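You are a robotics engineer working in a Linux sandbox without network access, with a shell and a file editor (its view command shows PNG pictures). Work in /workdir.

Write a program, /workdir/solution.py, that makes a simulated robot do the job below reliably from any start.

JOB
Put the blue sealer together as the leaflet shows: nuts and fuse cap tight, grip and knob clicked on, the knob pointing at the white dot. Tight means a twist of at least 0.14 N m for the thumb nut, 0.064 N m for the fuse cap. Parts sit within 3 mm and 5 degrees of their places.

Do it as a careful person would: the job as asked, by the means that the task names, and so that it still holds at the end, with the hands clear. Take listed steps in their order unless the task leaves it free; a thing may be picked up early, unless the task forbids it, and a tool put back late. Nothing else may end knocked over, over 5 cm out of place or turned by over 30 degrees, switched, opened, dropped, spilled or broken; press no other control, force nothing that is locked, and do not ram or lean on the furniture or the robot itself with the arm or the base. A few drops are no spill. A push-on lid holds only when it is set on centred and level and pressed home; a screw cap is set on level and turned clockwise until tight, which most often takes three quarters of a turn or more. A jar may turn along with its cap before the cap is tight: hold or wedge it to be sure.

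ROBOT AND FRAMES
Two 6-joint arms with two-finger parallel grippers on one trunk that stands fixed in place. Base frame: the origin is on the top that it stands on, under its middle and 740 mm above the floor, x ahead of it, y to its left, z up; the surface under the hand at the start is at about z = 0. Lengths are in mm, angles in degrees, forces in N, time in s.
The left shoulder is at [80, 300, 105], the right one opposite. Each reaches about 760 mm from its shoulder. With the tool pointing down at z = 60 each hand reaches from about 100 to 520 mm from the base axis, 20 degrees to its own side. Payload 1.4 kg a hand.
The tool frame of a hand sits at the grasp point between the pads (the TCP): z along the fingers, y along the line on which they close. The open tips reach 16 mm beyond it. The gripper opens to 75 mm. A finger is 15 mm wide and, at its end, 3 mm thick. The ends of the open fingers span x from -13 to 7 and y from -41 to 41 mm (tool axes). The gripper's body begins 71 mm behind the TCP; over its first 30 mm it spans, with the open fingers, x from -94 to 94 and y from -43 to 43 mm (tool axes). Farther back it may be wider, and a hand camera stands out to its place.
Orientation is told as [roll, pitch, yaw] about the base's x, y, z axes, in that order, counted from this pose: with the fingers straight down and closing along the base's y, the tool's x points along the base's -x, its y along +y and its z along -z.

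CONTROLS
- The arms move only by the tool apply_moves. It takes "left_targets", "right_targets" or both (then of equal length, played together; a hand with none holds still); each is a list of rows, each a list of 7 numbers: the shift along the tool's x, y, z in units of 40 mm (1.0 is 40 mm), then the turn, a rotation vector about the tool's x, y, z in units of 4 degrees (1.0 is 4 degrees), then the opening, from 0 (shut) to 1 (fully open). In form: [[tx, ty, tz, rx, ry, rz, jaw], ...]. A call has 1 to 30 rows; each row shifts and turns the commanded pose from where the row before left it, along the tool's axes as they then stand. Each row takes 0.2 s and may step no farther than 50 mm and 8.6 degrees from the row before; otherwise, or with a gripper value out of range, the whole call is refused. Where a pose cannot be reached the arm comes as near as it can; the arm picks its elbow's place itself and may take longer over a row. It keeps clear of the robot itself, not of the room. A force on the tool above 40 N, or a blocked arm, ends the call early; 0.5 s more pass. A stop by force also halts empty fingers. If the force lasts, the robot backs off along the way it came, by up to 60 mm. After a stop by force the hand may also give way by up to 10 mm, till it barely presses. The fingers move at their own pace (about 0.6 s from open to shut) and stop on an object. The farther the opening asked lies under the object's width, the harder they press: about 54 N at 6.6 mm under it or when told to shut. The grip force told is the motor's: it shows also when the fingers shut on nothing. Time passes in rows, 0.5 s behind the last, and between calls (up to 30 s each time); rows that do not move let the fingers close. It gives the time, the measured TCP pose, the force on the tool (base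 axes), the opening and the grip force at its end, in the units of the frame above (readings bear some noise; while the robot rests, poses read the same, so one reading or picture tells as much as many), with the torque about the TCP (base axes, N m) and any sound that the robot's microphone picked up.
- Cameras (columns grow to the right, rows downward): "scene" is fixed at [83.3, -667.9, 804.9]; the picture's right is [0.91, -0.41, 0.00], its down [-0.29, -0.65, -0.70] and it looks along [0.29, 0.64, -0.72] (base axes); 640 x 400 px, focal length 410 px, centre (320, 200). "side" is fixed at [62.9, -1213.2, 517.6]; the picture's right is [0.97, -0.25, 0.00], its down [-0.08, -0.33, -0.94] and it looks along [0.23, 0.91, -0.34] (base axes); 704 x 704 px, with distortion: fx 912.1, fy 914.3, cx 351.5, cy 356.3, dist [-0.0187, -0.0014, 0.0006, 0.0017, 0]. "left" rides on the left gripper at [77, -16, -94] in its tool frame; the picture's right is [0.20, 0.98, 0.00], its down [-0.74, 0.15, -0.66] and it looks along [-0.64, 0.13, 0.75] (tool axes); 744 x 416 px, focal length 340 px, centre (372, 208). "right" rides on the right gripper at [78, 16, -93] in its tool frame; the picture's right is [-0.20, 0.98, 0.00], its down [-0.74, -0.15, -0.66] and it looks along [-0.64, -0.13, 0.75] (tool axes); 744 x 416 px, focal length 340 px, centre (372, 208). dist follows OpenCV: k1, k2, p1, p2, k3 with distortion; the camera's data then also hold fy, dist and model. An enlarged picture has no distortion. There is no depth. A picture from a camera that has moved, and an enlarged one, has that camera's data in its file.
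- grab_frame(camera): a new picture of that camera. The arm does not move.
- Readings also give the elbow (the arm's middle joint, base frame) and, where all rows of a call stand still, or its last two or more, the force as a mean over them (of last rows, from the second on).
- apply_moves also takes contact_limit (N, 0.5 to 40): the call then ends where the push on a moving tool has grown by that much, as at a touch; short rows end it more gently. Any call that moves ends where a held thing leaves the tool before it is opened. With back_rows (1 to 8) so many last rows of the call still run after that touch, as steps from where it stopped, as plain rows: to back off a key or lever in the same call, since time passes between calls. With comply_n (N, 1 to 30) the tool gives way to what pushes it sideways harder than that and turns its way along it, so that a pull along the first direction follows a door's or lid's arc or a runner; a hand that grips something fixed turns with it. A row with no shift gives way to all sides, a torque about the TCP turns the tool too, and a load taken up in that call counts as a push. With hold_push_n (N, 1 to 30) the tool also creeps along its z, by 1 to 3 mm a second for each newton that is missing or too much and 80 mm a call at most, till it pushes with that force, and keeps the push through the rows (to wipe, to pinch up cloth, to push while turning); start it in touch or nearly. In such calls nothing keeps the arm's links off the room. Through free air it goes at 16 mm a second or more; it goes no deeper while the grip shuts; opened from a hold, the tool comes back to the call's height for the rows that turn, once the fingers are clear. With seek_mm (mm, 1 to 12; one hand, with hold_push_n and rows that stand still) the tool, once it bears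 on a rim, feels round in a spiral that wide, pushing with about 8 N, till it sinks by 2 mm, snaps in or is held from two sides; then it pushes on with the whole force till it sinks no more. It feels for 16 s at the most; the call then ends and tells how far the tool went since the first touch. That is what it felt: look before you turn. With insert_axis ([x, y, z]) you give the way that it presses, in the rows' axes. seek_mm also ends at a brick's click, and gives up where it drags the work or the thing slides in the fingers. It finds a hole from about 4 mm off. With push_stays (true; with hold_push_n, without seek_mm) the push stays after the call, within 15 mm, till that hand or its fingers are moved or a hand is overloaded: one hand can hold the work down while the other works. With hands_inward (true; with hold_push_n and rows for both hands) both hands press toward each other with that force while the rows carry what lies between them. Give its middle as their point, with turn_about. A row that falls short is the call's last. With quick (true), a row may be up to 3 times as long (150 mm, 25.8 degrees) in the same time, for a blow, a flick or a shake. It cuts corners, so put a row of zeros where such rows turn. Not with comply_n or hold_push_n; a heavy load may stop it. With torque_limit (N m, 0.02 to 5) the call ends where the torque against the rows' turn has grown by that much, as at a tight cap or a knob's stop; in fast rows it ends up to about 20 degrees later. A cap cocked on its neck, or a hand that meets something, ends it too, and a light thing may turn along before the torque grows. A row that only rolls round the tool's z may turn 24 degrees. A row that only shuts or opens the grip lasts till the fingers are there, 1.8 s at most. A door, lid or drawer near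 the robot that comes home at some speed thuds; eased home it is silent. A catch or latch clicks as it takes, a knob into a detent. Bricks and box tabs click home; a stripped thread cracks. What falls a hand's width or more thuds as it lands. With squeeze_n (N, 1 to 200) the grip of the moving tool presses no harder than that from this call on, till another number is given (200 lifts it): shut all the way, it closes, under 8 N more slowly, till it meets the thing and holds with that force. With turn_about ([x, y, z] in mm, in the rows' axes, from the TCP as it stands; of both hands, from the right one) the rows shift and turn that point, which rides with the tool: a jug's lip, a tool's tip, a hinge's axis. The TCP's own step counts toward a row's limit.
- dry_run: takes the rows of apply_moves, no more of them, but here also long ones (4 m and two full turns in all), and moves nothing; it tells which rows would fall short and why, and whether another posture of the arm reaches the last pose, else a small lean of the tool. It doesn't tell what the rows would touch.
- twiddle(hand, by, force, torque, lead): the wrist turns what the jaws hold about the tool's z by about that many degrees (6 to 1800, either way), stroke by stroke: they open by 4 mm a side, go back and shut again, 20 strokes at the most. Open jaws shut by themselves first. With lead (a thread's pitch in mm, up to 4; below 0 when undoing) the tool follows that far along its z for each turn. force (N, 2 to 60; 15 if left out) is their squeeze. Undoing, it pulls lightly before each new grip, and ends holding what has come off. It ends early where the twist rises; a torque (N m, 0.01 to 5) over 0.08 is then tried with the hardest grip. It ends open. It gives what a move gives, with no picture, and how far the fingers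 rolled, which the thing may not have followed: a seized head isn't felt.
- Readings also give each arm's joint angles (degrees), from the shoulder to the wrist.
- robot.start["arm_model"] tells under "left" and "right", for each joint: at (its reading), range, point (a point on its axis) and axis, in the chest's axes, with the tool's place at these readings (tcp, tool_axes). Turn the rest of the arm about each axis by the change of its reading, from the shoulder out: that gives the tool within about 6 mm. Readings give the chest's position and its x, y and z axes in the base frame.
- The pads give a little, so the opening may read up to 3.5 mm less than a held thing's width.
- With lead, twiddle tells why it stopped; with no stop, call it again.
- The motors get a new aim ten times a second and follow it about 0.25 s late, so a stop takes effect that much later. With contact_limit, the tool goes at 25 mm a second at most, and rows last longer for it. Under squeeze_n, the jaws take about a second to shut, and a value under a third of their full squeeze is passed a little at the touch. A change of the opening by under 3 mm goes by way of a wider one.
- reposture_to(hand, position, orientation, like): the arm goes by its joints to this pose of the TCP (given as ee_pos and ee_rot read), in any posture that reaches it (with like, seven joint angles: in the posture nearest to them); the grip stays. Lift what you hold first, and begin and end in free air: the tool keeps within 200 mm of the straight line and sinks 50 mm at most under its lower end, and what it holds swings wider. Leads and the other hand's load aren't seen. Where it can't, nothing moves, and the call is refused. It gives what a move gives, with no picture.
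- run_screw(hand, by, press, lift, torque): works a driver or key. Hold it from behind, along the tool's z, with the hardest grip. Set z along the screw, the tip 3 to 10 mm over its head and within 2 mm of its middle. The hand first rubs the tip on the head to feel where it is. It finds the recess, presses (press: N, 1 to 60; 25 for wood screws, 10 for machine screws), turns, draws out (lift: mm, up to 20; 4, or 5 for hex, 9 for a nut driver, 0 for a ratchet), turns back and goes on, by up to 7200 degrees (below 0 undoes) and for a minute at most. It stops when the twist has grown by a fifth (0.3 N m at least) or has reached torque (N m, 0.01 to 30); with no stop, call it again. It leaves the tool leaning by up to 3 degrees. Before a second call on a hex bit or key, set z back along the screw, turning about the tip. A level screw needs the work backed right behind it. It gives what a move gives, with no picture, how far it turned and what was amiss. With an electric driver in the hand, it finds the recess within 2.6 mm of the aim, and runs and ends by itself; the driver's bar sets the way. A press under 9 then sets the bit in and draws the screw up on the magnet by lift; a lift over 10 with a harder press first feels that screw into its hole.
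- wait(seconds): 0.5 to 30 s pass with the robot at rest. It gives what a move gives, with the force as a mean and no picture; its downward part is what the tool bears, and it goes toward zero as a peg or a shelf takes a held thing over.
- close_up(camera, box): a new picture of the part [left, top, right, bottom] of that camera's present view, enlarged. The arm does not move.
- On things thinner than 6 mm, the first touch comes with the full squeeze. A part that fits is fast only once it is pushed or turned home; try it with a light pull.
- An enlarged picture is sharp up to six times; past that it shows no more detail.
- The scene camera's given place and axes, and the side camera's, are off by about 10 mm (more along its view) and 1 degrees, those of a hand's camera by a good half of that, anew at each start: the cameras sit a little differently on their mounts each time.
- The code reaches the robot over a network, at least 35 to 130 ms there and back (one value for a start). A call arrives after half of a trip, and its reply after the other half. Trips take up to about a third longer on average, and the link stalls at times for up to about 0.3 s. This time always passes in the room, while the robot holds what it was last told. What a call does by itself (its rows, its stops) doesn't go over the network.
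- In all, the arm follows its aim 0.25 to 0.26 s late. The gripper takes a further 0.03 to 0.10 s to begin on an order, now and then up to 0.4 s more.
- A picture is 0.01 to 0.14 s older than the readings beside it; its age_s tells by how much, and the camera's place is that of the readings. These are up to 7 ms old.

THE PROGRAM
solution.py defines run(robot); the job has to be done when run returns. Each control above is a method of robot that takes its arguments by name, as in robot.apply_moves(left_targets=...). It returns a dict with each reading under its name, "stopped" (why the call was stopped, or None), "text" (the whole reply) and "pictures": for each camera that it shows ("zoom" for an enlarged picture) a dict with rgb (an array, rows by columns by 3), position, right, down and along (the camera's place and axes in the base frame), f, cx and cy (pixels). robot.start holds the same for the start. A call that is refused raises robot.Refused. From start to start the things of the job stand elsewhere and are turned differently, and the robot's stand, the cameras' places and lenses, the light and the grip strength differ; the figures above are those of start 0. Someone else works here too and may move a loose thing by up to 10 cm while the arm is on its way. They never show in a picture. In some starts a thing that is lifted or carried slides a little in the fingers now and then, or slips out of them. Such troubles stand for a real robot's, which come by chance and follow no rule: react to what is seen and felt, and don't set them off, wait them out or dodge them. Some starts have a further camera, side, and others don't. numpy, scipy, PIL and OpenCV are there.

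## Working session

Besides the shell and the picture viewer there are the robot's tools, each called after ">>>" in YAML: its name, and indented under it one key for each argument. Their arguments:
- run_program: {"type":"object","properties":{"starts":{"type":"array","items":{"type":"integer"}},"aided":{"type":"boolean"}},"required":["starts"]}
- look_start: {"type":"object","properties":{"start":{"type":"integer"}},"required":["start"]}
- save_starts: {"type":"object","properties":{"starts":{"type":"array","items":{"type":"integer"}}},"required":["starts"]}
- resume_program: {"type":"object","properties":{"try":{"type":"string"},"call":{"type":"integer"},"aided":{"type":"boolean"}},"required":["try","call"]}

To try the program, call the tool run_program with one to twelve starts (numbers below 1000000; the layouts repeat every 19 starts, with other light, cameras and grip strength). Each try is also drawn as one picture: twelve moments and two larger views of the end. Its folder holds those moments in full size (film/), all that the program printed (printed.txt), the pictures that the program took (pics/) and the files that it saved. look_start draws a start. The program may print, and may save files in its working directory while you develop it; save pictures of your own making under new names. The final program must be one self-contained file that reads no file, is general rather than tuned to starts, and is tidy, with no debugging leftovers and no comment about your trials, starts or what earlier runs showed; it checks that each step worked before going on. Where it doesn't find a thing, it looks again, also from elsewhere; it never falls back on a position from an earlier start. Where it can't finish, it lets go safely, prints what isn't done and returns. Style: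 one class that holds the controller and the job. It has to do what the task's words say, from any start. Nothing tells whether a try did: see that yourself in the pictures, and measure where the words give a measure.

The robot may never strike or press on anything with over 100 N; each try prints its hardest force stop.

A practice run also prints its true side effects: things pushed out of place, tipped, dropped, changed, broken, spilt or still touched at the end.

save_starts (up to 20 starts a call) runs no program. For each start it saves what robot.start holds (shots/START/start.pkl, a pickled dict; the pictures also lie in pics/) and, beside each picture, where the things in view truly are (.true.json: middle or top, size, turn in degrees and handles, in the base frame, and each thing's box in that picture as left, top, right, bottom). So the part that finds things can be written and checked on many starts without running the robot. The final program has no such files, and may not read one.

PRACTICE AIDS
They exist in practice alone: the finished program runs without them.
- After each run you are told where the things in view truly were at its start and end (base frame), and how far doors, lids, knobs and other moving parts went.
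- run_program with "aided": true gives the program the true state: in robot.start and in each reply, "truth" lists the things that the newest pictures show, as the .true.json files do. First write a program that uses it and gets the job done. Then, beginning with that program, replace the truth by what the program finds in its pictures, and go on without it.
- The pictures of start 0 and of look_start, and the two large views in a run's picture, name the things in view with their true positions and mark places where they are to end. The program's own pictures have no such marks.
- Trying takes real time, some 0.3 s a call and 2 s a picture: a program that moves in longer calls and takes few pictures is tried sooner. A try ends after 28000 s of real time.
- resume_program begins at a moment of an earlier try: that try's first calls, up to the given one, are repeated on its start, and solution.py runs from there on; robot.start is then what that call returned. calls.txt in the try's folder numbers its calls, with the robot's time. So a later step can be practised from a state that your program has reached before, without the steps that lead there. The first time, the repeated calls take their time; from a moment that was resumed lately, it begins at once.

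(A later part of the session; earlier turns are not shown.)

```bash
cd /workdir; cat src/h_fit.py
```

```text
    # -------- fitting

    def hover(self, hand, goal, lift):
        part = self.load[hand]
        self.arrive(hand, self.tool_for(hand, goal, lift), 0.8, apply(part.in_hand, part.kind.balls[:, :3]))

    def line_up(self, hand, goal, lift):
        """Brings the load in line with its goal, `lift` short of it, and tells how far short it is then seen."""
        for attempt in range(4):
            self.hover(hand, goal, lift)
            short, aside = self.measure(hand, goal)
            if aside < 1 + 0.3 * attempt:
                break
        return short

    def wiggle(self, hand, tool, middle, way, arm=np.inf):
        """Feels round in a spiral about a pose of the tool, across a way and, with an `arm`, turning about `middle`."""
        count = np.arange(1, 29)
        size = np.interp(count, [0, 22, 28], [1, 4.5, 0])
        first = unit(np.cross(way, (1, 0, 0)))
        across = np.outer(size * np.cos(0.8 * count), first) + np.outer(size * np.sin(0.8 * count), np.cross(way, first))
        tools = shift(*(middle + across).T) @ turn(Z, np.degrees(size * np.sin(0.5 * count) / arm)) @ shift(*-middle) @ tool
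        self.steer(hand, [self.posture(hand, pose) for pose in (*tools, tool)])

    def peck(self, hand, goal, short):
        """Taps round about the mouth where the load is held up. Gives the step from the goal to where it went in."""
        way = self.load[hand].kind.way
        for count in range(1, 13):
            angle = 2.4 * count + self.setbacks
            near = shift(*1.15 * np.sqrt(count) * (np.cos(angle) * AHEAD + np.sin(angle) * np.cross(way, AHEAD))) @ goal
            self.glide(hand, self.tool_for(hand, near, short + 4))
            self.hover(hand, near, short + 4)
            self.glide(hand, self.tool_for(hand, near, short - 5), pace=2)
            if self.held_misses(hand, goal)[0] < short - 2.5:
                return step_between(goal, near)
        return np.zeros(6)

    def corrected(self, hand, goal, bias):
        """A step from the goal to aim at, changed so as to make up for how far aside of it the load is."""
        part = self.load[hand]
        way, off = part.kind.way @ goal[:3, :3], step_between(self.base @ goal, self.tool(hand) @ part.in_hand)
        aside = np.r_[off[:3] - way * (off[:3] @ way), 0, 0, off[5] * way[Z] * (part.kind.period > 0)]
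        return (bias - 0.6 * aside).clip(-MOST_BIAS, MOST_BIAS)

    def centre(self, hand, goal, lift, bias=np.zeros(6)):
        """Slides a load that is in its place to the middle of its play, and tells how it then misses its goal."""
        for attempt in range(6):
            self.glide(hand, self.tool_for(hand, goal @ nudge(bias), lift), pace=1.5)
            short, aside = self.measure(hand, goal)
            if aside < 1.1 + 0.15 * attempt:
                break
            bias = self.corrected(hand, goal, bias)
        return short, aside

    def advance(self, hand, goal, short):
        """Moves the load in, a little at a time, and feels round where it is held up. Tells whether it got in."""
        part, snags, snagged, bias = self.load[hand], 0, False, np.zeros(6)
        kind, way = part.kind, self.base[:3, :3] @ part.kind.way
        while snags < 3:
            at_mouth = short > kind.entry - 2.5
            depth = max(min(short, kind.entry) - (5.5 if snagged or at_mouth else 10), kind.drop - 1.5)
            if snagged and at_mouth and (snags > 1 or kind in (PIN, CAP)):
                bias = self.peck(hand, goal, short)
            else:
                tool = self.tool_for(hand, goal @ nudge(bias), depth)
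                self.glide(hand, tool, pace=2)
                if snagged:
                    self.wiggle(hand, tool, place_of(self.base @ goal), way, 100 if kind.long and way[Z] > 0.5 else np.inf)
            before, (short, aside) = short, self.measure(hand, goal)
            bias = self.corrected(hand, goal, bias)
            if part.clicked or short < min(kind.entry - 1.6, kind.drop + kind.play + 0.8):
                if kind in (COVER, LEVER):
                    return max(self.centre(hand, goal, -0.5, bias)) < 3
                if part.clicked or aside < 3.3:
                    self.glide(hand, self.tool_for(hand, goal @ nudge(bias / 2), kind.drop - (5 if kind is PIN else 1.5)), pace=2.5)
                    return True
            snagged = short > min(before, kind.entry) - 2 or short > depth + 4
            snags += snagged
        return False

    def insert(self, hand, goal):
        """Brings the load into its place, as far as it is to be held."""
        part = self.load[hand]
        kind = part.kind
        part.insertions += 1
        if not self.at_place(kind, apply(self.tool(hand) @ part.in_hand, kind.middle)[0], goal):
            self.go(hand, self.posture(hand, shift(z=16) @ self.tool_for(hand, goal, kind.entry + 5)))
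        self.watch_load(hand)
        short, aside = self.measure(hand, goal)
        for _ in range(1 if kind is CAP else 2):
            tool = self.tool_for(hand, goal, kind.drop)
            posture = self.posture(hand, tool)
            if (self.clearance(hand, posture, self.opening(hand), (), [part], PARKED)[0] < -4 - self.setbacks
                    or length(step_between(tool, tool_at(self.roots[hand], posture))[3:]) > 8):
                raise Setback(f"the {kind.name} has shifted too far in the fingers")
            if short > kind.entry - 1.6 or aside > (9 if kind in (COVER, LEVER) else 3.3):
                if short < kind.entry + 2:
                    self.glide(hand, shift(*(kind.entry + 4 - short) * self.base[:3, :3] @ kind.way) @ self.tool(hand))
                short = self.line_up(hand, goal, kind.entry + 4)
            if self.advance(hand, goal, short):
                return
            short, aside = self.held_misses(hand, goal)[0], np.inf
        raise Setback(f"the {kind.name} does not go in")

    def press(self, hand, goal):
        """Presses the load down on its place till it clicks, or with about 30 N."""
        part, tool = self.load[hand], self.tool_for(hand, goal, 0)
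        for depth in range(5, 80, 5):
            if part.clicked or self.reply[hand + "_wrist_force"][Z] > 30 or (tool - self.tool(hand))[Z, 3] > 8:
                break
            if self.lead(hand, [self.posture(hand, shift(z=-depth) @ tool)] * 2):
                break
            self.note("press", depth, np.array(self.reply[hand + "_wrist_force"]), step_between(tool, self.tool(hand)), self.reply.get("heard"))
        self.steer(hand, [self.posture(hand, self.tool(hand))] * 2)

    def strokes(self, axis, width):
        """The hand, and the tool's poses about an upright axis, for the longest and straightest stroke clockwise."""
        yaws, found = np.arange(360, -360, -7.5), []
        for hand in SIDES:
            x, y, _ = place_of(axis) - place_of(self.roots[hand])
            radial = shift(*place_of(axis)) @ turn(Z, np.degrees(np.arctan2(y, x)))
            for rise, outward, tilt in grid([0, 1.5], [0, 5, 10, 15], [0, -10, 10, -20, 20, -30, 30]):
                tools = radial @ shift(z=rise) @ turn(Y, -outward) @ turn(Z, yaws) @ turn(Y, tilt) @ DOWN @ shift(z=4 - TIP)
                free = np.isfinite(self.toil(hand, tools, 8 * UP))
                if free.any():
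                    free[free] = self.clearance(hand, joints_for(self.roots[hand], tools[free]), width + 10, (), self.parts, PARKED) > 1.8 - self.setbacks / 2
                    run = max(np.split(np.arange(len(yaws)), np.flatnonzero(np.diff(free)) + 1), key=lambda run: free[run].sum())
                    found.append((free[run].sum() / (1 + rise / 5 + (outward / 7) ** 2 + (tilt / 20) ** 2), hand, tools[run]))
        worth, hand, tools = max(found, key=lambda option: option[0], default=(0, None, None))
        if not worth or len(tools) < 6:
            raise Setback("there is no room to turn the hand")
        return hand, tools

    def screw(self, part, goal):
        """Screws a part down, stroke by stroke with a light grip, then tightens it with the hardest."""
        kind = part.kind
        head = shift(z=kind.high[Z] - 3.5)
        hand, tools = self.strokes(self.base @ goal @ head, kind.width)
        tools = inverse(self.base) @ tools
        self.note("strokes", hand, len(tools), np.degrees(np.arccos(-tools[[0, -1], 2, 2].clip(-1, 1))))
        self.park(OTHER[hand])
        at, self.jaw[hand] = len(tools) // 2, kind.width + 11
        self.go(hand, self.posture(hand, self.base @ shift(z=kind.drop + 32) @ tools[at]))
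        lift = min(self.inspect(hand, part, goal, False), kind.drop + 1)
        self.jaw[hand] = kind.width + 11
        self.glide(hand, self.base @ shift(z=lift + 22) @ tools[at], pace=10)
        self.arrive(hand, self.base @ shift(z=lift + 10) @ tools[at], 1.3)
        self.glide(hand, self.base @ shift(z=lift) @ tools[at])
        for _ in range(int(3200 / 7.5 / (len(tools) - 1)) + 3):
            postures = np.array([self.posture(hand, tool) for tool in self.base @ shift(z=lift) @ tools])
            self.steer(hand, [*postures[at:0:-3], postures[0]], quick=True)
            self.learn_sag(hand, postures[0], 0.5)
            self.grip(hand, 0, squeeze_n=10)
            if abs(self.opening(hand) - kind.width) > 3:
                raise Setback(f"the fingers lost the {kind.name}")
            stopped = self.lead(hand, [*postures[3:-1:3], postures[-1]], torque_limit=0.1 if kind.twist > 0.1 else 0.06, quick=True)
            at = abs(postures[:, 5] - self.joints(hand)[5]).argmin()
            self.note("stroke", at, self.reply[hand + "_torque"][Z], self.opening(hand), apply(inverse(self.base @ goal) @ self.tool(hand), [(0, 0, TIP)])[0], stopped and stopped[20:60], self.reply.get("heard"))
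            lift, stiff = max(0.0, lift - at * 7.5 / 360 * 0.8), "torque" in str(stopped) or self.reply[hand + "_torque"][Z] > 0.12
            self.grip(hand, kind.width + 11)
            if stiff:
                self.steer(hand, [*postures[at:0:-3], postures[0]], quick=True)
                tight = self.tighten(hand, postures, kind.twist)
                at = abs(postures[:, 5] - self.joints(hand)[5]).argmin()
                if tight:
                    self.back_off(hand)
                    return hand
                self.grip(hand, kind.width + 11)
        raise Setback(f"the {kind.name} does not get tight")

    def tighten(self, hand, postures, twist):
        """Turns on in small steps till the readings, which include the wrist's friction, show well over a twist."""
        self.grip(hand, 0, squeeze_n=200)
        twists, wanted = [0.0], 0.07 + 1.6 * twist
        for share in np.arange(0.3, min(len(postures) - 1, 64 * twist), 2 * twist):
            posture = postures[int(share)] + share % 1 * (postures[int(share) + 1] - postures[int(share)])
            self.steer(hand, [posture] * 2)
            twists.append(self.reply[hand + "_torque"][Z])
            if np.mean(twists[-2:]) > wanted or twists[-1] > 1.3 * wanted:
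                self.note("tight", np.round(twists, 2).tolist(), self.reply.get("heard"))
                return True
        self.note("not tight", np.round(twists, 2).tolist())
        return False

    # -------- the steps

    def find_peg(self, goal):
        """The palm grip's place on the pressure arm, which has some play on its hinge."""
        hand = self.gather(GRIP, self.base @ goal @ shift(z=-16))
        views = self.observe(hand, self.surroundings(GRIP, self.base @ goal @ shift(z=-10), 25))
        for view in views:
            view.blockers = view.blockers[:-1]
        arm = self.base @ goal @ inverse(PEG)
        hinge = arm @ shift(132, 0, 11)
        yaw, pitch = grid(spaced(3.5, 0.15), spaced(1.2, 0.15)).T
        pose, score = sight_moved(views, LEVER, arm, [hinge @ turn(Z, yaw) @ turn(Y, pitch) @ inverse(hinge)], (1, 3, 2, 0.3, 0.6, 1.2))
        self.note("inspect", LEVER.name, score, step_between(arm, pose), [v.n for v in views], pose, self.base, [likeness(v, LEVER.bodies, pose) for v in views[1::2]])
        if score < 0.3:
            raise Setback("the peg was not made out")
        return shift(*place_of(inverse(self.base) @ pose @ PEG))

    def sits(self, part, goal):
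        """Whether a part was last seen sitting as it should before any screwing."""
        if part is None or part.pose is None or part.suspect:
            return False
        kind, play = part.kind, part.kind.play + min(0.2 * self.setbacks, 0.6)
        short, aside = self.misses(kind, part.pose, goal)
        return (part.clicked or part.pushes >= kind.pushes) and short < play + (kind.drop if kind.twist else 0) and aside < play

    def rub_in(self, part, goal):
        """Works a clamp strip that lies on its dowels down onto them, since the fingers can't grasp it there."""
        spot = (40 * np.sign((part.pose[:3, X] @ UP) or 1), 0, part.kind.high[Z])
        spots = apply(part.pose, [spot])
        size, angle = np.linspace(0, 4, 16), np.arange(16) * 1.2
        move = (apply(self.base @ goal, [spot]) - spots) * (1, 1, 0)
        self.rub(part, spots, np.vstack([0 * move, move + np.c_[size * np.cos(angle), size * np.sin(angle), 0 * size], move]) - 7 * UP)

    def push_home(self, part, goal):
        """Pushes a part that is nearly in its place with the shut fingertips: the pin on its head, others from above."""
        kind = part.kind
        if kind is PIN:
            head, way = apply(self.base @ goal, [(kind.low[X], 0, -3)]), self.base[:3, :3] @ kind.way
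            gap = max(self.misses(kind, part.pose, goal)[0], 0) + 12
            self.rub(part, head + gap * way, np.outer([0, -gap - 6], way))
        else:
            self.rub(part, apply(part.pose, [kind.high * UP]), np.outer([-10, -25 - 5 * part.pushes], UP))
        part.pushes += 1

    def set_in(self, kind, goal, part):
        """Fetches a part, brings it into its place and lets it go. Tells the part and the hand."""
        hand, end = self.fetch(kind, goal, part)
        part = self.load[hand]
        self.insert(hand, end)
        if kind.clicks:
            self.press(hand, end)
        if kind is GRIP and part.clicked:
            self.centre(hand, shift(y=-goal[Y, 3]) @ end, 1)
        self.let_go(hand)
        part.suspect = False
        return part, hand

    def part_near(self, kind, goal):
        """The part that an earlier attempt has left at or near its place, if any."""
        return next((part for part in self.parts if part.kind is kind and part.middle() is not None
                     and length(part.middle() - apply(self.base @ goal, kind.middle)[0]) < kind.entry + 25), None)

    def install(self, kind, goal):
        """Fits a part and checks it."""
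        place = self.find_peg(goal) if kind is GRIP else goal
        part = self.part_near(kind, place)
        if part is not None:
            self.inspect(self.gather(kind, self.base @ place), part, place)
        if not self.sits(part, goal):
            hand, begun = None, self.setbacks % 3 and part is not None and part.pose is not None
            if begun and kind is STRIP:
                self.rub_in(part, goal)
            elif not (begun and kind.pushes and not part.clicked and self.at_place(kind, part.middle(), place)):
                part, hand = self.set_in(kind, place, part)
            if kind.pushes and not part.clicked:
                self.push_home(part, place)
                hand = None
            self.inspect(hand or self.gather(kind, self.base @ goal), part, goal)
            if not self.sits(part, goal):
                raise Setback(f"the {kind.name} does not sit right")
        if kind is GRIP:
            self.push_home(Part(PIN, self.base @ HINGE), HINGE)
        if kind.twist and self.inspect(self.screw(part, goal), part, goal, False) > 2.5 + self.setbacks / 2:
            raise Setback(f"the {kind.name} is not down on its seat")
        self.parts.remove(part)

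    def reopen(self, kind, suspect):
        """Counts an earlier step as not done, so that its part is looked at again or, if `suspect`, set in anew."""
        for number in self.done:
            if STEPS[number][0] is kind:
                self.parts.insert(0, Part(kind, self.base @ STEPS[number][1], suspect=suspect))
                self.set_done([other for other in self.done if other != number])

    def carry_out(self, last):
        """Does the leaflet's steps up to one. A cap that has been taken off again may have drawn out the fuse,
        and a pin that does not go in may mean that the pressure arm's hole is out of line."""
        kind, goal = STEPS[last]
        part = self.parts[0]
        if part.kind is kind and kind in (CAP, PIN) and part.insertions > (kind is PIN) and self.part_near(kind, goal) is None:
            part.insertions = 0
            self.reopen(FUSE if kind is CAP else LEVER, kind is PIN)
        for number in range(last + 1):
            if number not in self.done:
                self.install(*STEPS[number])
                self.set_done(self.done + [number])

    def draw_clear(self, hand):
        """Draws a hand back from whatever it is at."""
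        part = self.load[hand]
        if part is not None and part.clicked:
            self.let_go(hand)
        elif part is not None:
            middle = apply(self.tool(hand) @ part.in_hand, part.kind.middle)[0]
            if any(kind is part.kind and self.at_place(kind, middle, goal) for kind, goal in STEPS):
                self.glide(hand, shift(*self.base[:3, :3] @ part.kind.way * (part.kind.entry + 6)) @ self.tool(hand))
        if self.clearance(hand, self.joints(hand), self.opening(hand), self.load_balls(hand))[0] < 8:
            if self.load[hand] is None:
                self.back_off(hand)
            self.glide(hand, shift(z=20) @ self.tool(hand))

    def recover(self):
        """Brings both hands into free air, and empty, after a setback."""
        for hand in sorted(SIDES, key=lambda hand: self.load[hand] is not None):
            with suppress(Setback):
                self.draw_clear(hand)
            if self.load[hand] is not None:
                self.put_away(hand)
        if self.base_lost:
            self.relocate_base()

    def persist(self, action, tries):
        """Tries an action again and again till it works, and tells whether it did."""
        for self.setbacks in range(tries):
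            try:
                if self.setbacks:
                    self.recover()
                action()
                return True
            except (Setback, ValueError) as setback:
                print(f"Setback: {setback}")
                self.note("setback", repr(setback))
        return False

    def clear_away(self):
        self.recover()
        for hand in SIDES:
            self.jaw[hand] = FULL_OPENING
            self.park(hand)

    def assemble(self):
        """Does the whole job, or as much of it as can be done in the leaflet's order."""
        if self.persist(self.calibrate, 3) and self.persist(self.survey, 3):
            for number in range(len(STEPS)):
                if not self.persist(partial(self.carry_out, number), 14):
                    break
        self.persist(self.clear_away, 4)
        left = ", ".join(kind.name for number, (kind, _) in enumerate(STEPS) if number not in self.done)
        print(f"Not done: {left}." if left else "The sealer is put together.")


def run(robot):
    SealerAssembly(robot).assemble()
```

```bash
cd /workdir; cat src/g_handle.py
```

```text
    # -------- handling

    def surroundings(self, kind, pose, margin):
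        return apply(pose, grid(*np.transpose([kind.low - margin, kind.high + margin])))

    def open_for(self, hand, posture, openings, enough, without=()):
        """Chooses the widest of some openings that leaves the hand room enough in a posture, else the roomiest."""
        openings = np.minimum(openings, FULL_OPENING)
        self.jaw[hand] = openings[self.clearance(hand, [posture] * len(openings), openings, (), without).clip(None, enough).argmax()]

    def approach(self, hand, part, pose, grasp):
        """Brings the open hand in front of a part."""
        posture = self.posture(hand, pose @ part.kind.grasps[grasp] @ shift(z=-45))
        self.open_for(hand, posture, part.kind.widths[grasp] + np.arange(40, 7, -8), 8)
        self.go(hand, posture)

    def enclose(self, hand, part, pose, grasp):
        """Brings the open fingers round a part."""
        kind, tool = part.kind, pose @ part.kind.grasps[grasp]
        self.open_for(hand, self.posture(hand, tool), kind.widths[grasp] + np.arange(14, 5, -2), 3, [part])
        tips, back = apply(kind.grasps[grasp], TIP * UP)[0], -kind.grasps[grasp][:3, Z]
        deep = np.clip((np.where(back > 0, kind.high - tips, tips - kind.low) / abs(back).clip(1e-3)).min() + 4, 7, 22)
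        self.glide(hand, tool @ shift(z=-deep - 10), pace=8)
        self.arrive(hand, tool @ shift(z=-deep), 1.3)
        self.glide(hand, tool, pace=2.5)

    def feel_table(self, hand):
        """The table's height beside a part that the fingers are round, as their tips feel it, if they can get there."""
        tool, tips = self.tool(hand), grid((-4.7, 3.8), (self.jaw[hand] / 2 + 1) * np.array([-1, 1]), [TIP])
        height = apply(tool, tips)[:, Z].min()
        if height > 13 or self.clearance(hand, self.posture(hand, shift(z=2 - height) @ tool), self.jaw[hand])[0] < 0.3:
            return None
        self.glide(hand, shift(z=-height - 7) @ tool, pace=2.5)
        return apply(self.tool(hand), tips)[:, Z].min()

    def clasp(self, hand, part, pose, grasp):
        """Shuts the fingers on a part and checks that they have it."""
        kind, tool = part.kind, pose @ part.kind.grasps[grasp]
        if length(place_of(tool) - place_of(self.tool(hand))) > 8:
            self.refused[hand].append(self.posture(hand, tool))
            raise Setback(f"the fingers did not get round the {kind.name}")
        self.grip(hand, 0, squeeze_n=kind.squeeze)
        self.note("gripped", kind.name, self.opening(hand), step_between(tool, self.tool(hand)))
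        if not max(kind.widths[grasp] - 4.5, 1) < self.opening(hand) < kind.widths[grasp] + 4:
            self.mistakes.append((kind, apply(pose, kind.middle)[0]))
            if part.pose is not None:
                part.lose(fallen=not kind.long)
            raise Setback(f"the {kind.name} was not caught")
        part.pose, part.grasp, part.in_hand = None, grasp, between_pads(inverse(self.tool(hand)) @ pose, kind.squared[grasp])
        self.load[hand], part.fallen = part, part.fallen and kind.rough[grasp]

    def take(self, hand, part, pose, grasp):
        """Takes hold of a part where it lies."""
        kind, part.pose = part.kind, pose
        self.park(OTHER[hand])
        self.approach(hand, part, pose, grasp)
        view = self.look(hand, self.surroundings(kind, pose, 14))
        pose, score = self.refind(view, part, [7, 18])
        self.note("before", kind.name, score, step_between(part.pose, pose), view.n, pose)
        if score < (0.12 if kind in (FUSE, ELEMENT) else 0.25) - 0.03 * self.setbacks:
            raise Setback(f"the {kind.name} is not where it was")
        part.pose = pose
        self.enclose(hand, part, pose, grasp)
        bottom = extent(kind.bodies, pose)[0][Z]
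        table = self.feel_table(hand) if bottom < 4 else None
        self.note("table", table, bottom)
        if table is not None:
            sight = place_of(view.camera) - part.middle()
            pose = shift(*sight * (min(table, 6) - bottom) / sight[Z]) @ pose
            self.enclose(hand, part, pose, grasp)
        self.clasp(hand, part, pose, grasp)

    def lift(self, hand):
        self.glide(hand, shift(z=16) @ self.tool(hand))
        self.glide(hand, shift(z=26) @ self.tool(hand), pace=10)

    def hand_over(self, hand, passing):
        """Passes a hand's load to the other hand."""
        taker, part = OTHER[hand], self.load[hand]
        self.go(hand, passing.posture)
        self.approach(taker, part, self.tool(hand) @ part.in_hand @ passing.turned, passing.second)
        tool = self.tool(hand)
        points = np.vstack([self.surroundings(part.kind, tool @ part.in_hand, 12), apply(tool, grid((-30, 10), (-30, 30), [-20]))])
        mine, theirs = ([self.look(who), self.look(who, points)] for who in (hand, taker))
        bodies = hand_bodies(self.opening(hand)) + placed(part.kind.bodies, part.in_hand, True)
        bare = [altered(view, blockers=view.blockers[:2]) for view in theirs]
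        seen = search(bare[:1], bodies, tool, grid(*[spaced(12, 1.5)] * 3, [0], [0], [0]), 2.5)[0]
        seen, score = fit(bare, bodies, tool, (6, 6, 6, 1, 1, 1), 8, seen)
        self.note("passing", part.kind.name, score, step_between(tool, seen), [v.n for v in mine + theirs], tool, seen, part.in_hand, self.opening(hand))
        for view in theirs:
            view.camera = tool @ inverse(seen) @ view.camera
        self.sight_load(hand, mine + theirs)
        pose = seen @ part.in_hand @ passing.turned
        self.enclose(taker, part, pose, passing.second)
        self.clasp(taker, part, pose, passing.second)
        self.load[hand] = None
        self.back_off(hand)
        self.park(hand)

    def sight_base(self, hand, points):
        """A whole picture, one enlarged round some points, and the base's pose as they show it."""
        views = [self.look(hand), self.look(hand, points)]
        loads = [(part.kind.bodies, self.tool(holder) @ part.in_hand, 2.0) for holder, part in self.load.items() if part is not None]
        seen = [altered(view, blockers=view.blockers + loads) for view in self.screened(views, (), BASE)]
        guess, slack = levelled(self.base, BASE_HEIGHT), (12, 12, 5, 0.8, 0.8, 3)
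        pose = search(seen[:1], self.sealer, self.base, steps_round(self.base, seen[0], spaced(12, 1), spaced(4, 4), yaw=spaced(3, 1.5)), 1.5)[0]
        pose = fit(seen[:1], self.sealer, guess, slack, 6, pose)[0]
        pose, score = fit(seen, self.sealer, guess, slack, 5, pose)
        self.note("base", score, step_between(guess, pose), views[0].n, pose)
        self.base_lost = score < 0.4
        if self.base_lost:
            raise Setback("the base was not made out")
        return views, pose

    def observe(self, hand, points, watched=True):
        """Pictures of work on the base from the working hand and from the other, brought into line by the base."""
        views, self.base = self.sight_base(hand, points)
        if watched:
            more, base = self.sight_base(OTHER[hand], points)
            for view in more:
                view.camera = self.base @ inverse(base) @ view.camera
            views += more
        for view in views:
            view.blockers = view.blockers + [(self.sealer, self.base, -0.5)]
        return views

    def watch(self, hand, kind, pose, crossing=(), unlike=()):
        """Sends a hand to where its camera sees a part and the base, from above or `crossing` some directions."""
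        part = apply(pose, grid(np.linspace(kind.low[X], kind.high[X], 5), [0], np.linspace(kind.low[Z] + 2, kind.high[Z], 3)))
        points, worth = np.vstack([part, apply(self.base, BASE_TOP)]), np.repeat([0.7, 0.25], [len(part), len(BASE_TOP)])
        self.jaw[hand] = FULL_OPENING
        self.go(hand, self.vantage(hand, points, (200, 400) if len(crossing) else (170, 260), worth, unlike, crossing)[0])

    def watch_load(self, hand, unlike=()):
        """Sends the other hand to where it sees a hand's load from aside."""
        part, tool = self.load[hand], self.tool(hand)
        self.watch(OTHER[hand], part.kind, tool @ part.in_hand, tool[:3, (X, Z)].T, unlike)

    def gather(self, kind, pose):
        """Sends both hands to look at a place on the base, and tells the one that looks from above."""
        hand = self.nearest(place_of(pose))
        self.park(OTHER[hand])
        self.watch(hand, kind, pose)
        self.watch(OTHER[hand], kind, pose, [unit(place_of(self.tool(hand) @ self.mount[hand]) - place_of(pose))])
        return hand

    def sight_load(self, hand, views):
        """Brings up to date how a part sits in the hand, if the pictures leave no doubt. Tells how well they show it."""
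        part, tool = self.load[hand], self.tool(hand)
        kind, guess = part.kind, tool @ between_pads(part.in_hand, part.kind.squared[part.grasp])
        pose, trust = sight_held([coarsened(view, guess) for view in views], kind, tool, guess)
        self.note("load", kind.name, trust, step_between(tool @ PINCH, pose @ inverse(guess) @ tool @ PINCH), [v.n for v in views], pose, self.base, [agreement(coarsened(v, guess), kind.bodies, pose, 1.2) for v in views[1::2]])
        if not kind.long:
            trust -= np.interp(length(apply(pose, kind.middle) - apply(guess, kind.middle))[0], [3, 10], [0, 0.15])
        if trust > TRUSTED:
            part.in_hand = inverse(tool) @ pose
        return trust

    def tool_for(self, hand, goal, lift):
        """The tool's pose that holds its load `lift` short of a goal on the base."""
        part = self.load[hand]
        return self.base @ shift(*lift * part.kind.way) @ goal @ inverse(part.in_hand)

    def misses(self, kind, pose, goal):
        """How far a part's ends are from their places at most: along the way that it comes, and across it."""
        gaps = apply(inverse(self.base) @ pose, kind.ends) - apply(goal, kind.ends)
        askew = 0.6 * abs(yaw_of(inverse(self.base @ goal) @ pose)) if kind is KNOB else 0
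        return (gaps @ kind.way).max(), max(length(np.cross(gaps, kind.way)).max(), askew)

    def at_place(self, kind, middle, goal):
        """Whether a part with its middle there is in its place, or partly so."""
        gap = apply(inverse(self.base), middle)[0] - apply(goal, kind.middle)[0]
        return gap @ kind.way < kind.entry + 2 and length(np.cross(gap, kind.way)) < 7

    def held_misses(self, hand, goal):
        part = self.load[hand]
        return self.misses(part.kind, self.tool(hand) @ part.in_hand, goal)

    def measure(self, hand, goal):
        """Looks at the base and at the load, unless that is deep in its place, and tells how it misses its goal."""
        part = self.load[hand]
        kind, sunk = part.kind, part.kind.entry - self.held_misses(hand, goal)[0]
        points = np.vstack([self.surroundings(kind, pose, 8) for pose in (self.base @ goal, self.tool(hand) @ part.in_hand)])
        if kind in (FUSE, CAP, PIN, GRIP) and sunk > 6 - 2 * (kind is GRIP):
            self.observe(hand, points, False)
        else:
            tried = []
            while self.sight_load(hand, self.observe(hand, points)) < TRUSTED - 0.04 * self.setbacks and sunk < 1:
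                tried.append(self.joints(OTHER[hand]))
                if len(tried) > 2:
                    part.fallen = True
                    raise Setback(f"the {kind.name} does not sit in the fingers as it should")
                self.watch_load(hand, tried)
        self.note("misses", *self.held_misses(hand, goal), step_between(self.base @ goal, self.tool(hand) @ part.in_hand))
        return self.held_misses(hand, goal)

    def inspect(self, hand, part, goal, watched=True):
        """Looks where a part is that should be at its goal, and tells how far short of it."""
        kind, place = part.kind, self.base @ goal
        self.grip(hand, FULL_OPENING)
        views = self.observe(hand, self.surroundings(kind, place, 14), watched)
        place, loose = self.base @ goal, watched and kind not in (FUSE, PIN)
        lift, x, y, yaw = grid(np.arange(-2, kind.entry + 2), spaced(4 * loose * (not kind.long), 1), spaced(4 * loose, 1),
                               spaced(600 / kind.high[X] * kind.long * loose, 70 / kind.high[X])).T
        trials = [self.base @ shift(*np.outer(lift, kind.way).T) @ goal @ shift(x, y) @ turn(Z, yaw) @ inverse(place),
                  place @ shift(spaced(12 * kind.long * loose, 0.7)) @ inverse(place)]
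        slack = (3, 3, 4, 2 - 1.5 * kind.long, 2, 4) if loose else (*0.3 + 4 * abs(kind.way @ goal[:3, :3]), 0.3, 0.3, 0.3)
        part.pose, score = sight_moved(views, kind, place, trials, slack)
        self.note("inspect", kind.name, score, step_between(place, part.pose), [v.n for v in views], part.pose, self.base, [agreement(coarsened(v, place), kind.bodies, part.pose, 1.2) for v in views[1::2]])
        if score < 0.35:
            part.lose()
            return np.inf
        return self.misses(kind, part.pose, goal)[0]

    def back_off(self, hand):
        """Opens the fingers a little and draws them back."""
        self.grip(hand, self.opening(hand) + 9)
        self.glide(hand, self.tool(hand) @ shift(z=-14), pace=3)
        self.glide(hand, self.tool(hand) @ shift(z=-28), pace=10)

    def let_go(self, hand):
        part, self.load[hand] = self.load[hand], None
        part.pose, part.in_hand = self.tool(hand) @ part.in_hand, None
        self.back_off(hand)

    def set_down(self, hand, pose):
        """Stands the load on the table."""
        part = self.load[hand]
        tool = pose @ inverse(part.in_hand)
        self.go(hand, self.posture(hand, shift(z=28) @ tool))
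        self.glide(hand, shift(z=-3) @ tool)
        self.let_go(hand)
        part.pose, part.fallen = pose, part.fallen or pose[Z, :3] @ part.kind.rests[0][Z, :3] < 0.9

    def put_away(self, hand):
        """Sets the load down wherever that is easy, upright if it can be."""
        part = self.load[hand]
        self.park(OTHER[hand])
        hanging = DOWN @ part.in_hand
        for rest in part.kind.rests + [shift(z=max(-extent(part.kind.bodies, hanging)[0][Z], TIP + 2)) @ hanging]:
            poses = self.resting_places(part, rest)[:, None] @ part.kind.turns
            far = length(place_of(poses) - place_of(self.tool(hand))) / 300
            costs = self.rate(hand, poses @ inverse(part.in_hand), far, self.opening(hand) + 9, np.outer([1.5, 28], UP), part)
            if np.isfinite(costs).any():
                return self.set_down(hand, poses[np.unravel_index(costs.argmin(), costs.shape)])
        raise Setback(f"there is no place for the {part.kind.name}")

    def rub(self, part, spots, moves):
        """Brings the shut fingertips down to the handiest of some spots on or beside a part, and through moves from there."""
        yaw, tilt, lean = grid(np.arange(0, 360, 30), spaced(50, 10), spaced(45, 15)).T
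        tools = shift(*spots.T)[:, None] @ turn(Z, yaw) @ turn(Y, tilt) @ turn(X, lean) @ DOWN @ shift(z=-TIP)
        on_top = moves[0][Z] < -5
        lifts = np.array([0 * UP, moves[-1] * (1, 1, 0) * on_top, 22 * UP]) + 3 * UP
        costs = {hand: self.rate(hand, tools, np.arange(len(spots))[:, None] / 2, 0, lifts, part if on_top else None) for hand in SIDES}
        hand = min(SIDES, key=lambda hand: costs[hand].min())
        if not np.isfinite(costs[hand]).any():
            raise Setback(f"the {part.kind.name} can't be reached")
        tool = tools[np.unravel_index(costs[hand].argmin(), costs[hand].shape)]
        self.park(OTHER[hand])
        self.jaw[hand] = FULL_OPENING / 2
        self.go(hand, self.posture(hand, shift(z=25) @ tool @ shift(z=-20)))
        before, on_base, points = part.pose, inverse(self.base) @ part.pose, self.surroundings(part.kind, part.pose, 14)
        if part.middle()[Z] > BASE_HEIGHT:
            self.observe(hand, points, False)
            part.pose = self.base @ on_base
        else:
            part.pose = self.refind(self.look(hand, points), part, [7, 18])[0]
        tool = part.pose @ inverse(before) @ tool
        self.note("rub", part.kind.name, hand, costs[hand].min(), -tool[2, 2], step_between(before, part.pose))
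        self.jaw[hand] = 0
        self.glide(hand, shift(z=22) @ tool, pace=8)
        self.arrive(hand, shift(z=15) @ tool, 1.3)
        self.glide(hand, *shift(*np.transpose(moves)) @ tool, pace=2.5)
        self.note("rubbed", step_between(tool, self.tool(hand)), np.array(self.reply[hand + "_wrist_force"]))
        self.glide(hand, self.tool(hand) if on_top else tool)
        self.glide(hand, shift(z=30) @ self.tool(hand), pace=6)

    def drag(self, part):
        """Slides a part that is hard to take toward where there is more room and the reach is shorter."""
        kind, (far, angle) = part.kind, grid([55, 95], np.arange(16) * np.pi / 8).T
        moves = np.c_[far * np.cos(angle), far * np.sin(angle), 0 * far]
        points = apply(part.pose, kind.balls[:, :3]) + np.multiply.outer([0.2, 0.45, 0.7, 1], moves)[:, :, None]
        room = self.gaps(points, 0, [part], floor=False).min(2).clip(None, 50).sum(0)
        reach = np.min([abs(length(part.middle() + moves - place_of(root)) - 300).clip(130) for root in self.roots.values()], 0)
        move = moves[(room - reach / 2 - far / 8 + self.random.random(len(far)) * 8 * self.setbacks).argmax()]
        body = kind.bodies[0]
        spots = apply(part.pose, body.middle + np.outer([0, -0.3, 0.3, -0.6, 0.6][:1 + 4 * kind.long], body.half * AHEAD))
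        spots[:, Z] = extent(kind.bodies if kind is PIN else [body], part.pose)[1][Z]
        self.note("drag", kind.name, part.middle(), move)
        self.rub(part, spots, np.array([0 * move, move]) - 10 * UP)
        part.pose = shift(*move) @ part.pose
        part.lose(fallen=not kind.long)

    def fetch(self, kind, goal, part=None):
        """Gets a part into a hand in a grasp that suits its goal. Tells the hand and how the part is to be turned there."""
        for attempt in range(7):
            parts = self.locate(kind) if part is None or part.pose is None else [part]
            parts = [part for part in parts if part.middle()[Z] > BASE_HEIGHT / 2] or parts
            plan = self.plan(parts, goal)
            part = parts[0] if plan is None else plan.part
            there = self.at_place(kind, part.middle(), goal)
            if not there:
                if not self.examine(part, self.nearest(part.middle()) if plan is None else plan.hand):
                    continue
                plan = self.plan([part], goal)
            draggable = kind.long and extent(kind.bodies, part.pose)[0][Z] < 4 and attempt < 2
            if plan is None or draggable and plan.cost > (12, 7.5, np.inf)[self.setbacks % 3]:
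                self.drag(part)
                continue
            self.note("plan", kind.name, plan.hand, plan.cost, plan.final, plan.passing is not None, -(plan.start @ kind.grasps[plan.grasp])[2, 2], kind.rough[plan.grasp])
            hand, end = plan.hand, inverse(self.base) @ plan.end
            self.take(hand, part, plan.start, plan.grasp)
            if not (there and plan.final):
                self.lift(hand)
            if plan.passing is not None:
                self.hand_over(hand, plan.passing)
                hand = OTHER[hand]
            if plan.final:
                return hand, end
            if plan.passing is None:
                self.set_down(hand, plan.end)
            else:
                self.put_away(hand)
        raise Setback(f"the {kind.name} could not be taken in a way that suits its place")
```

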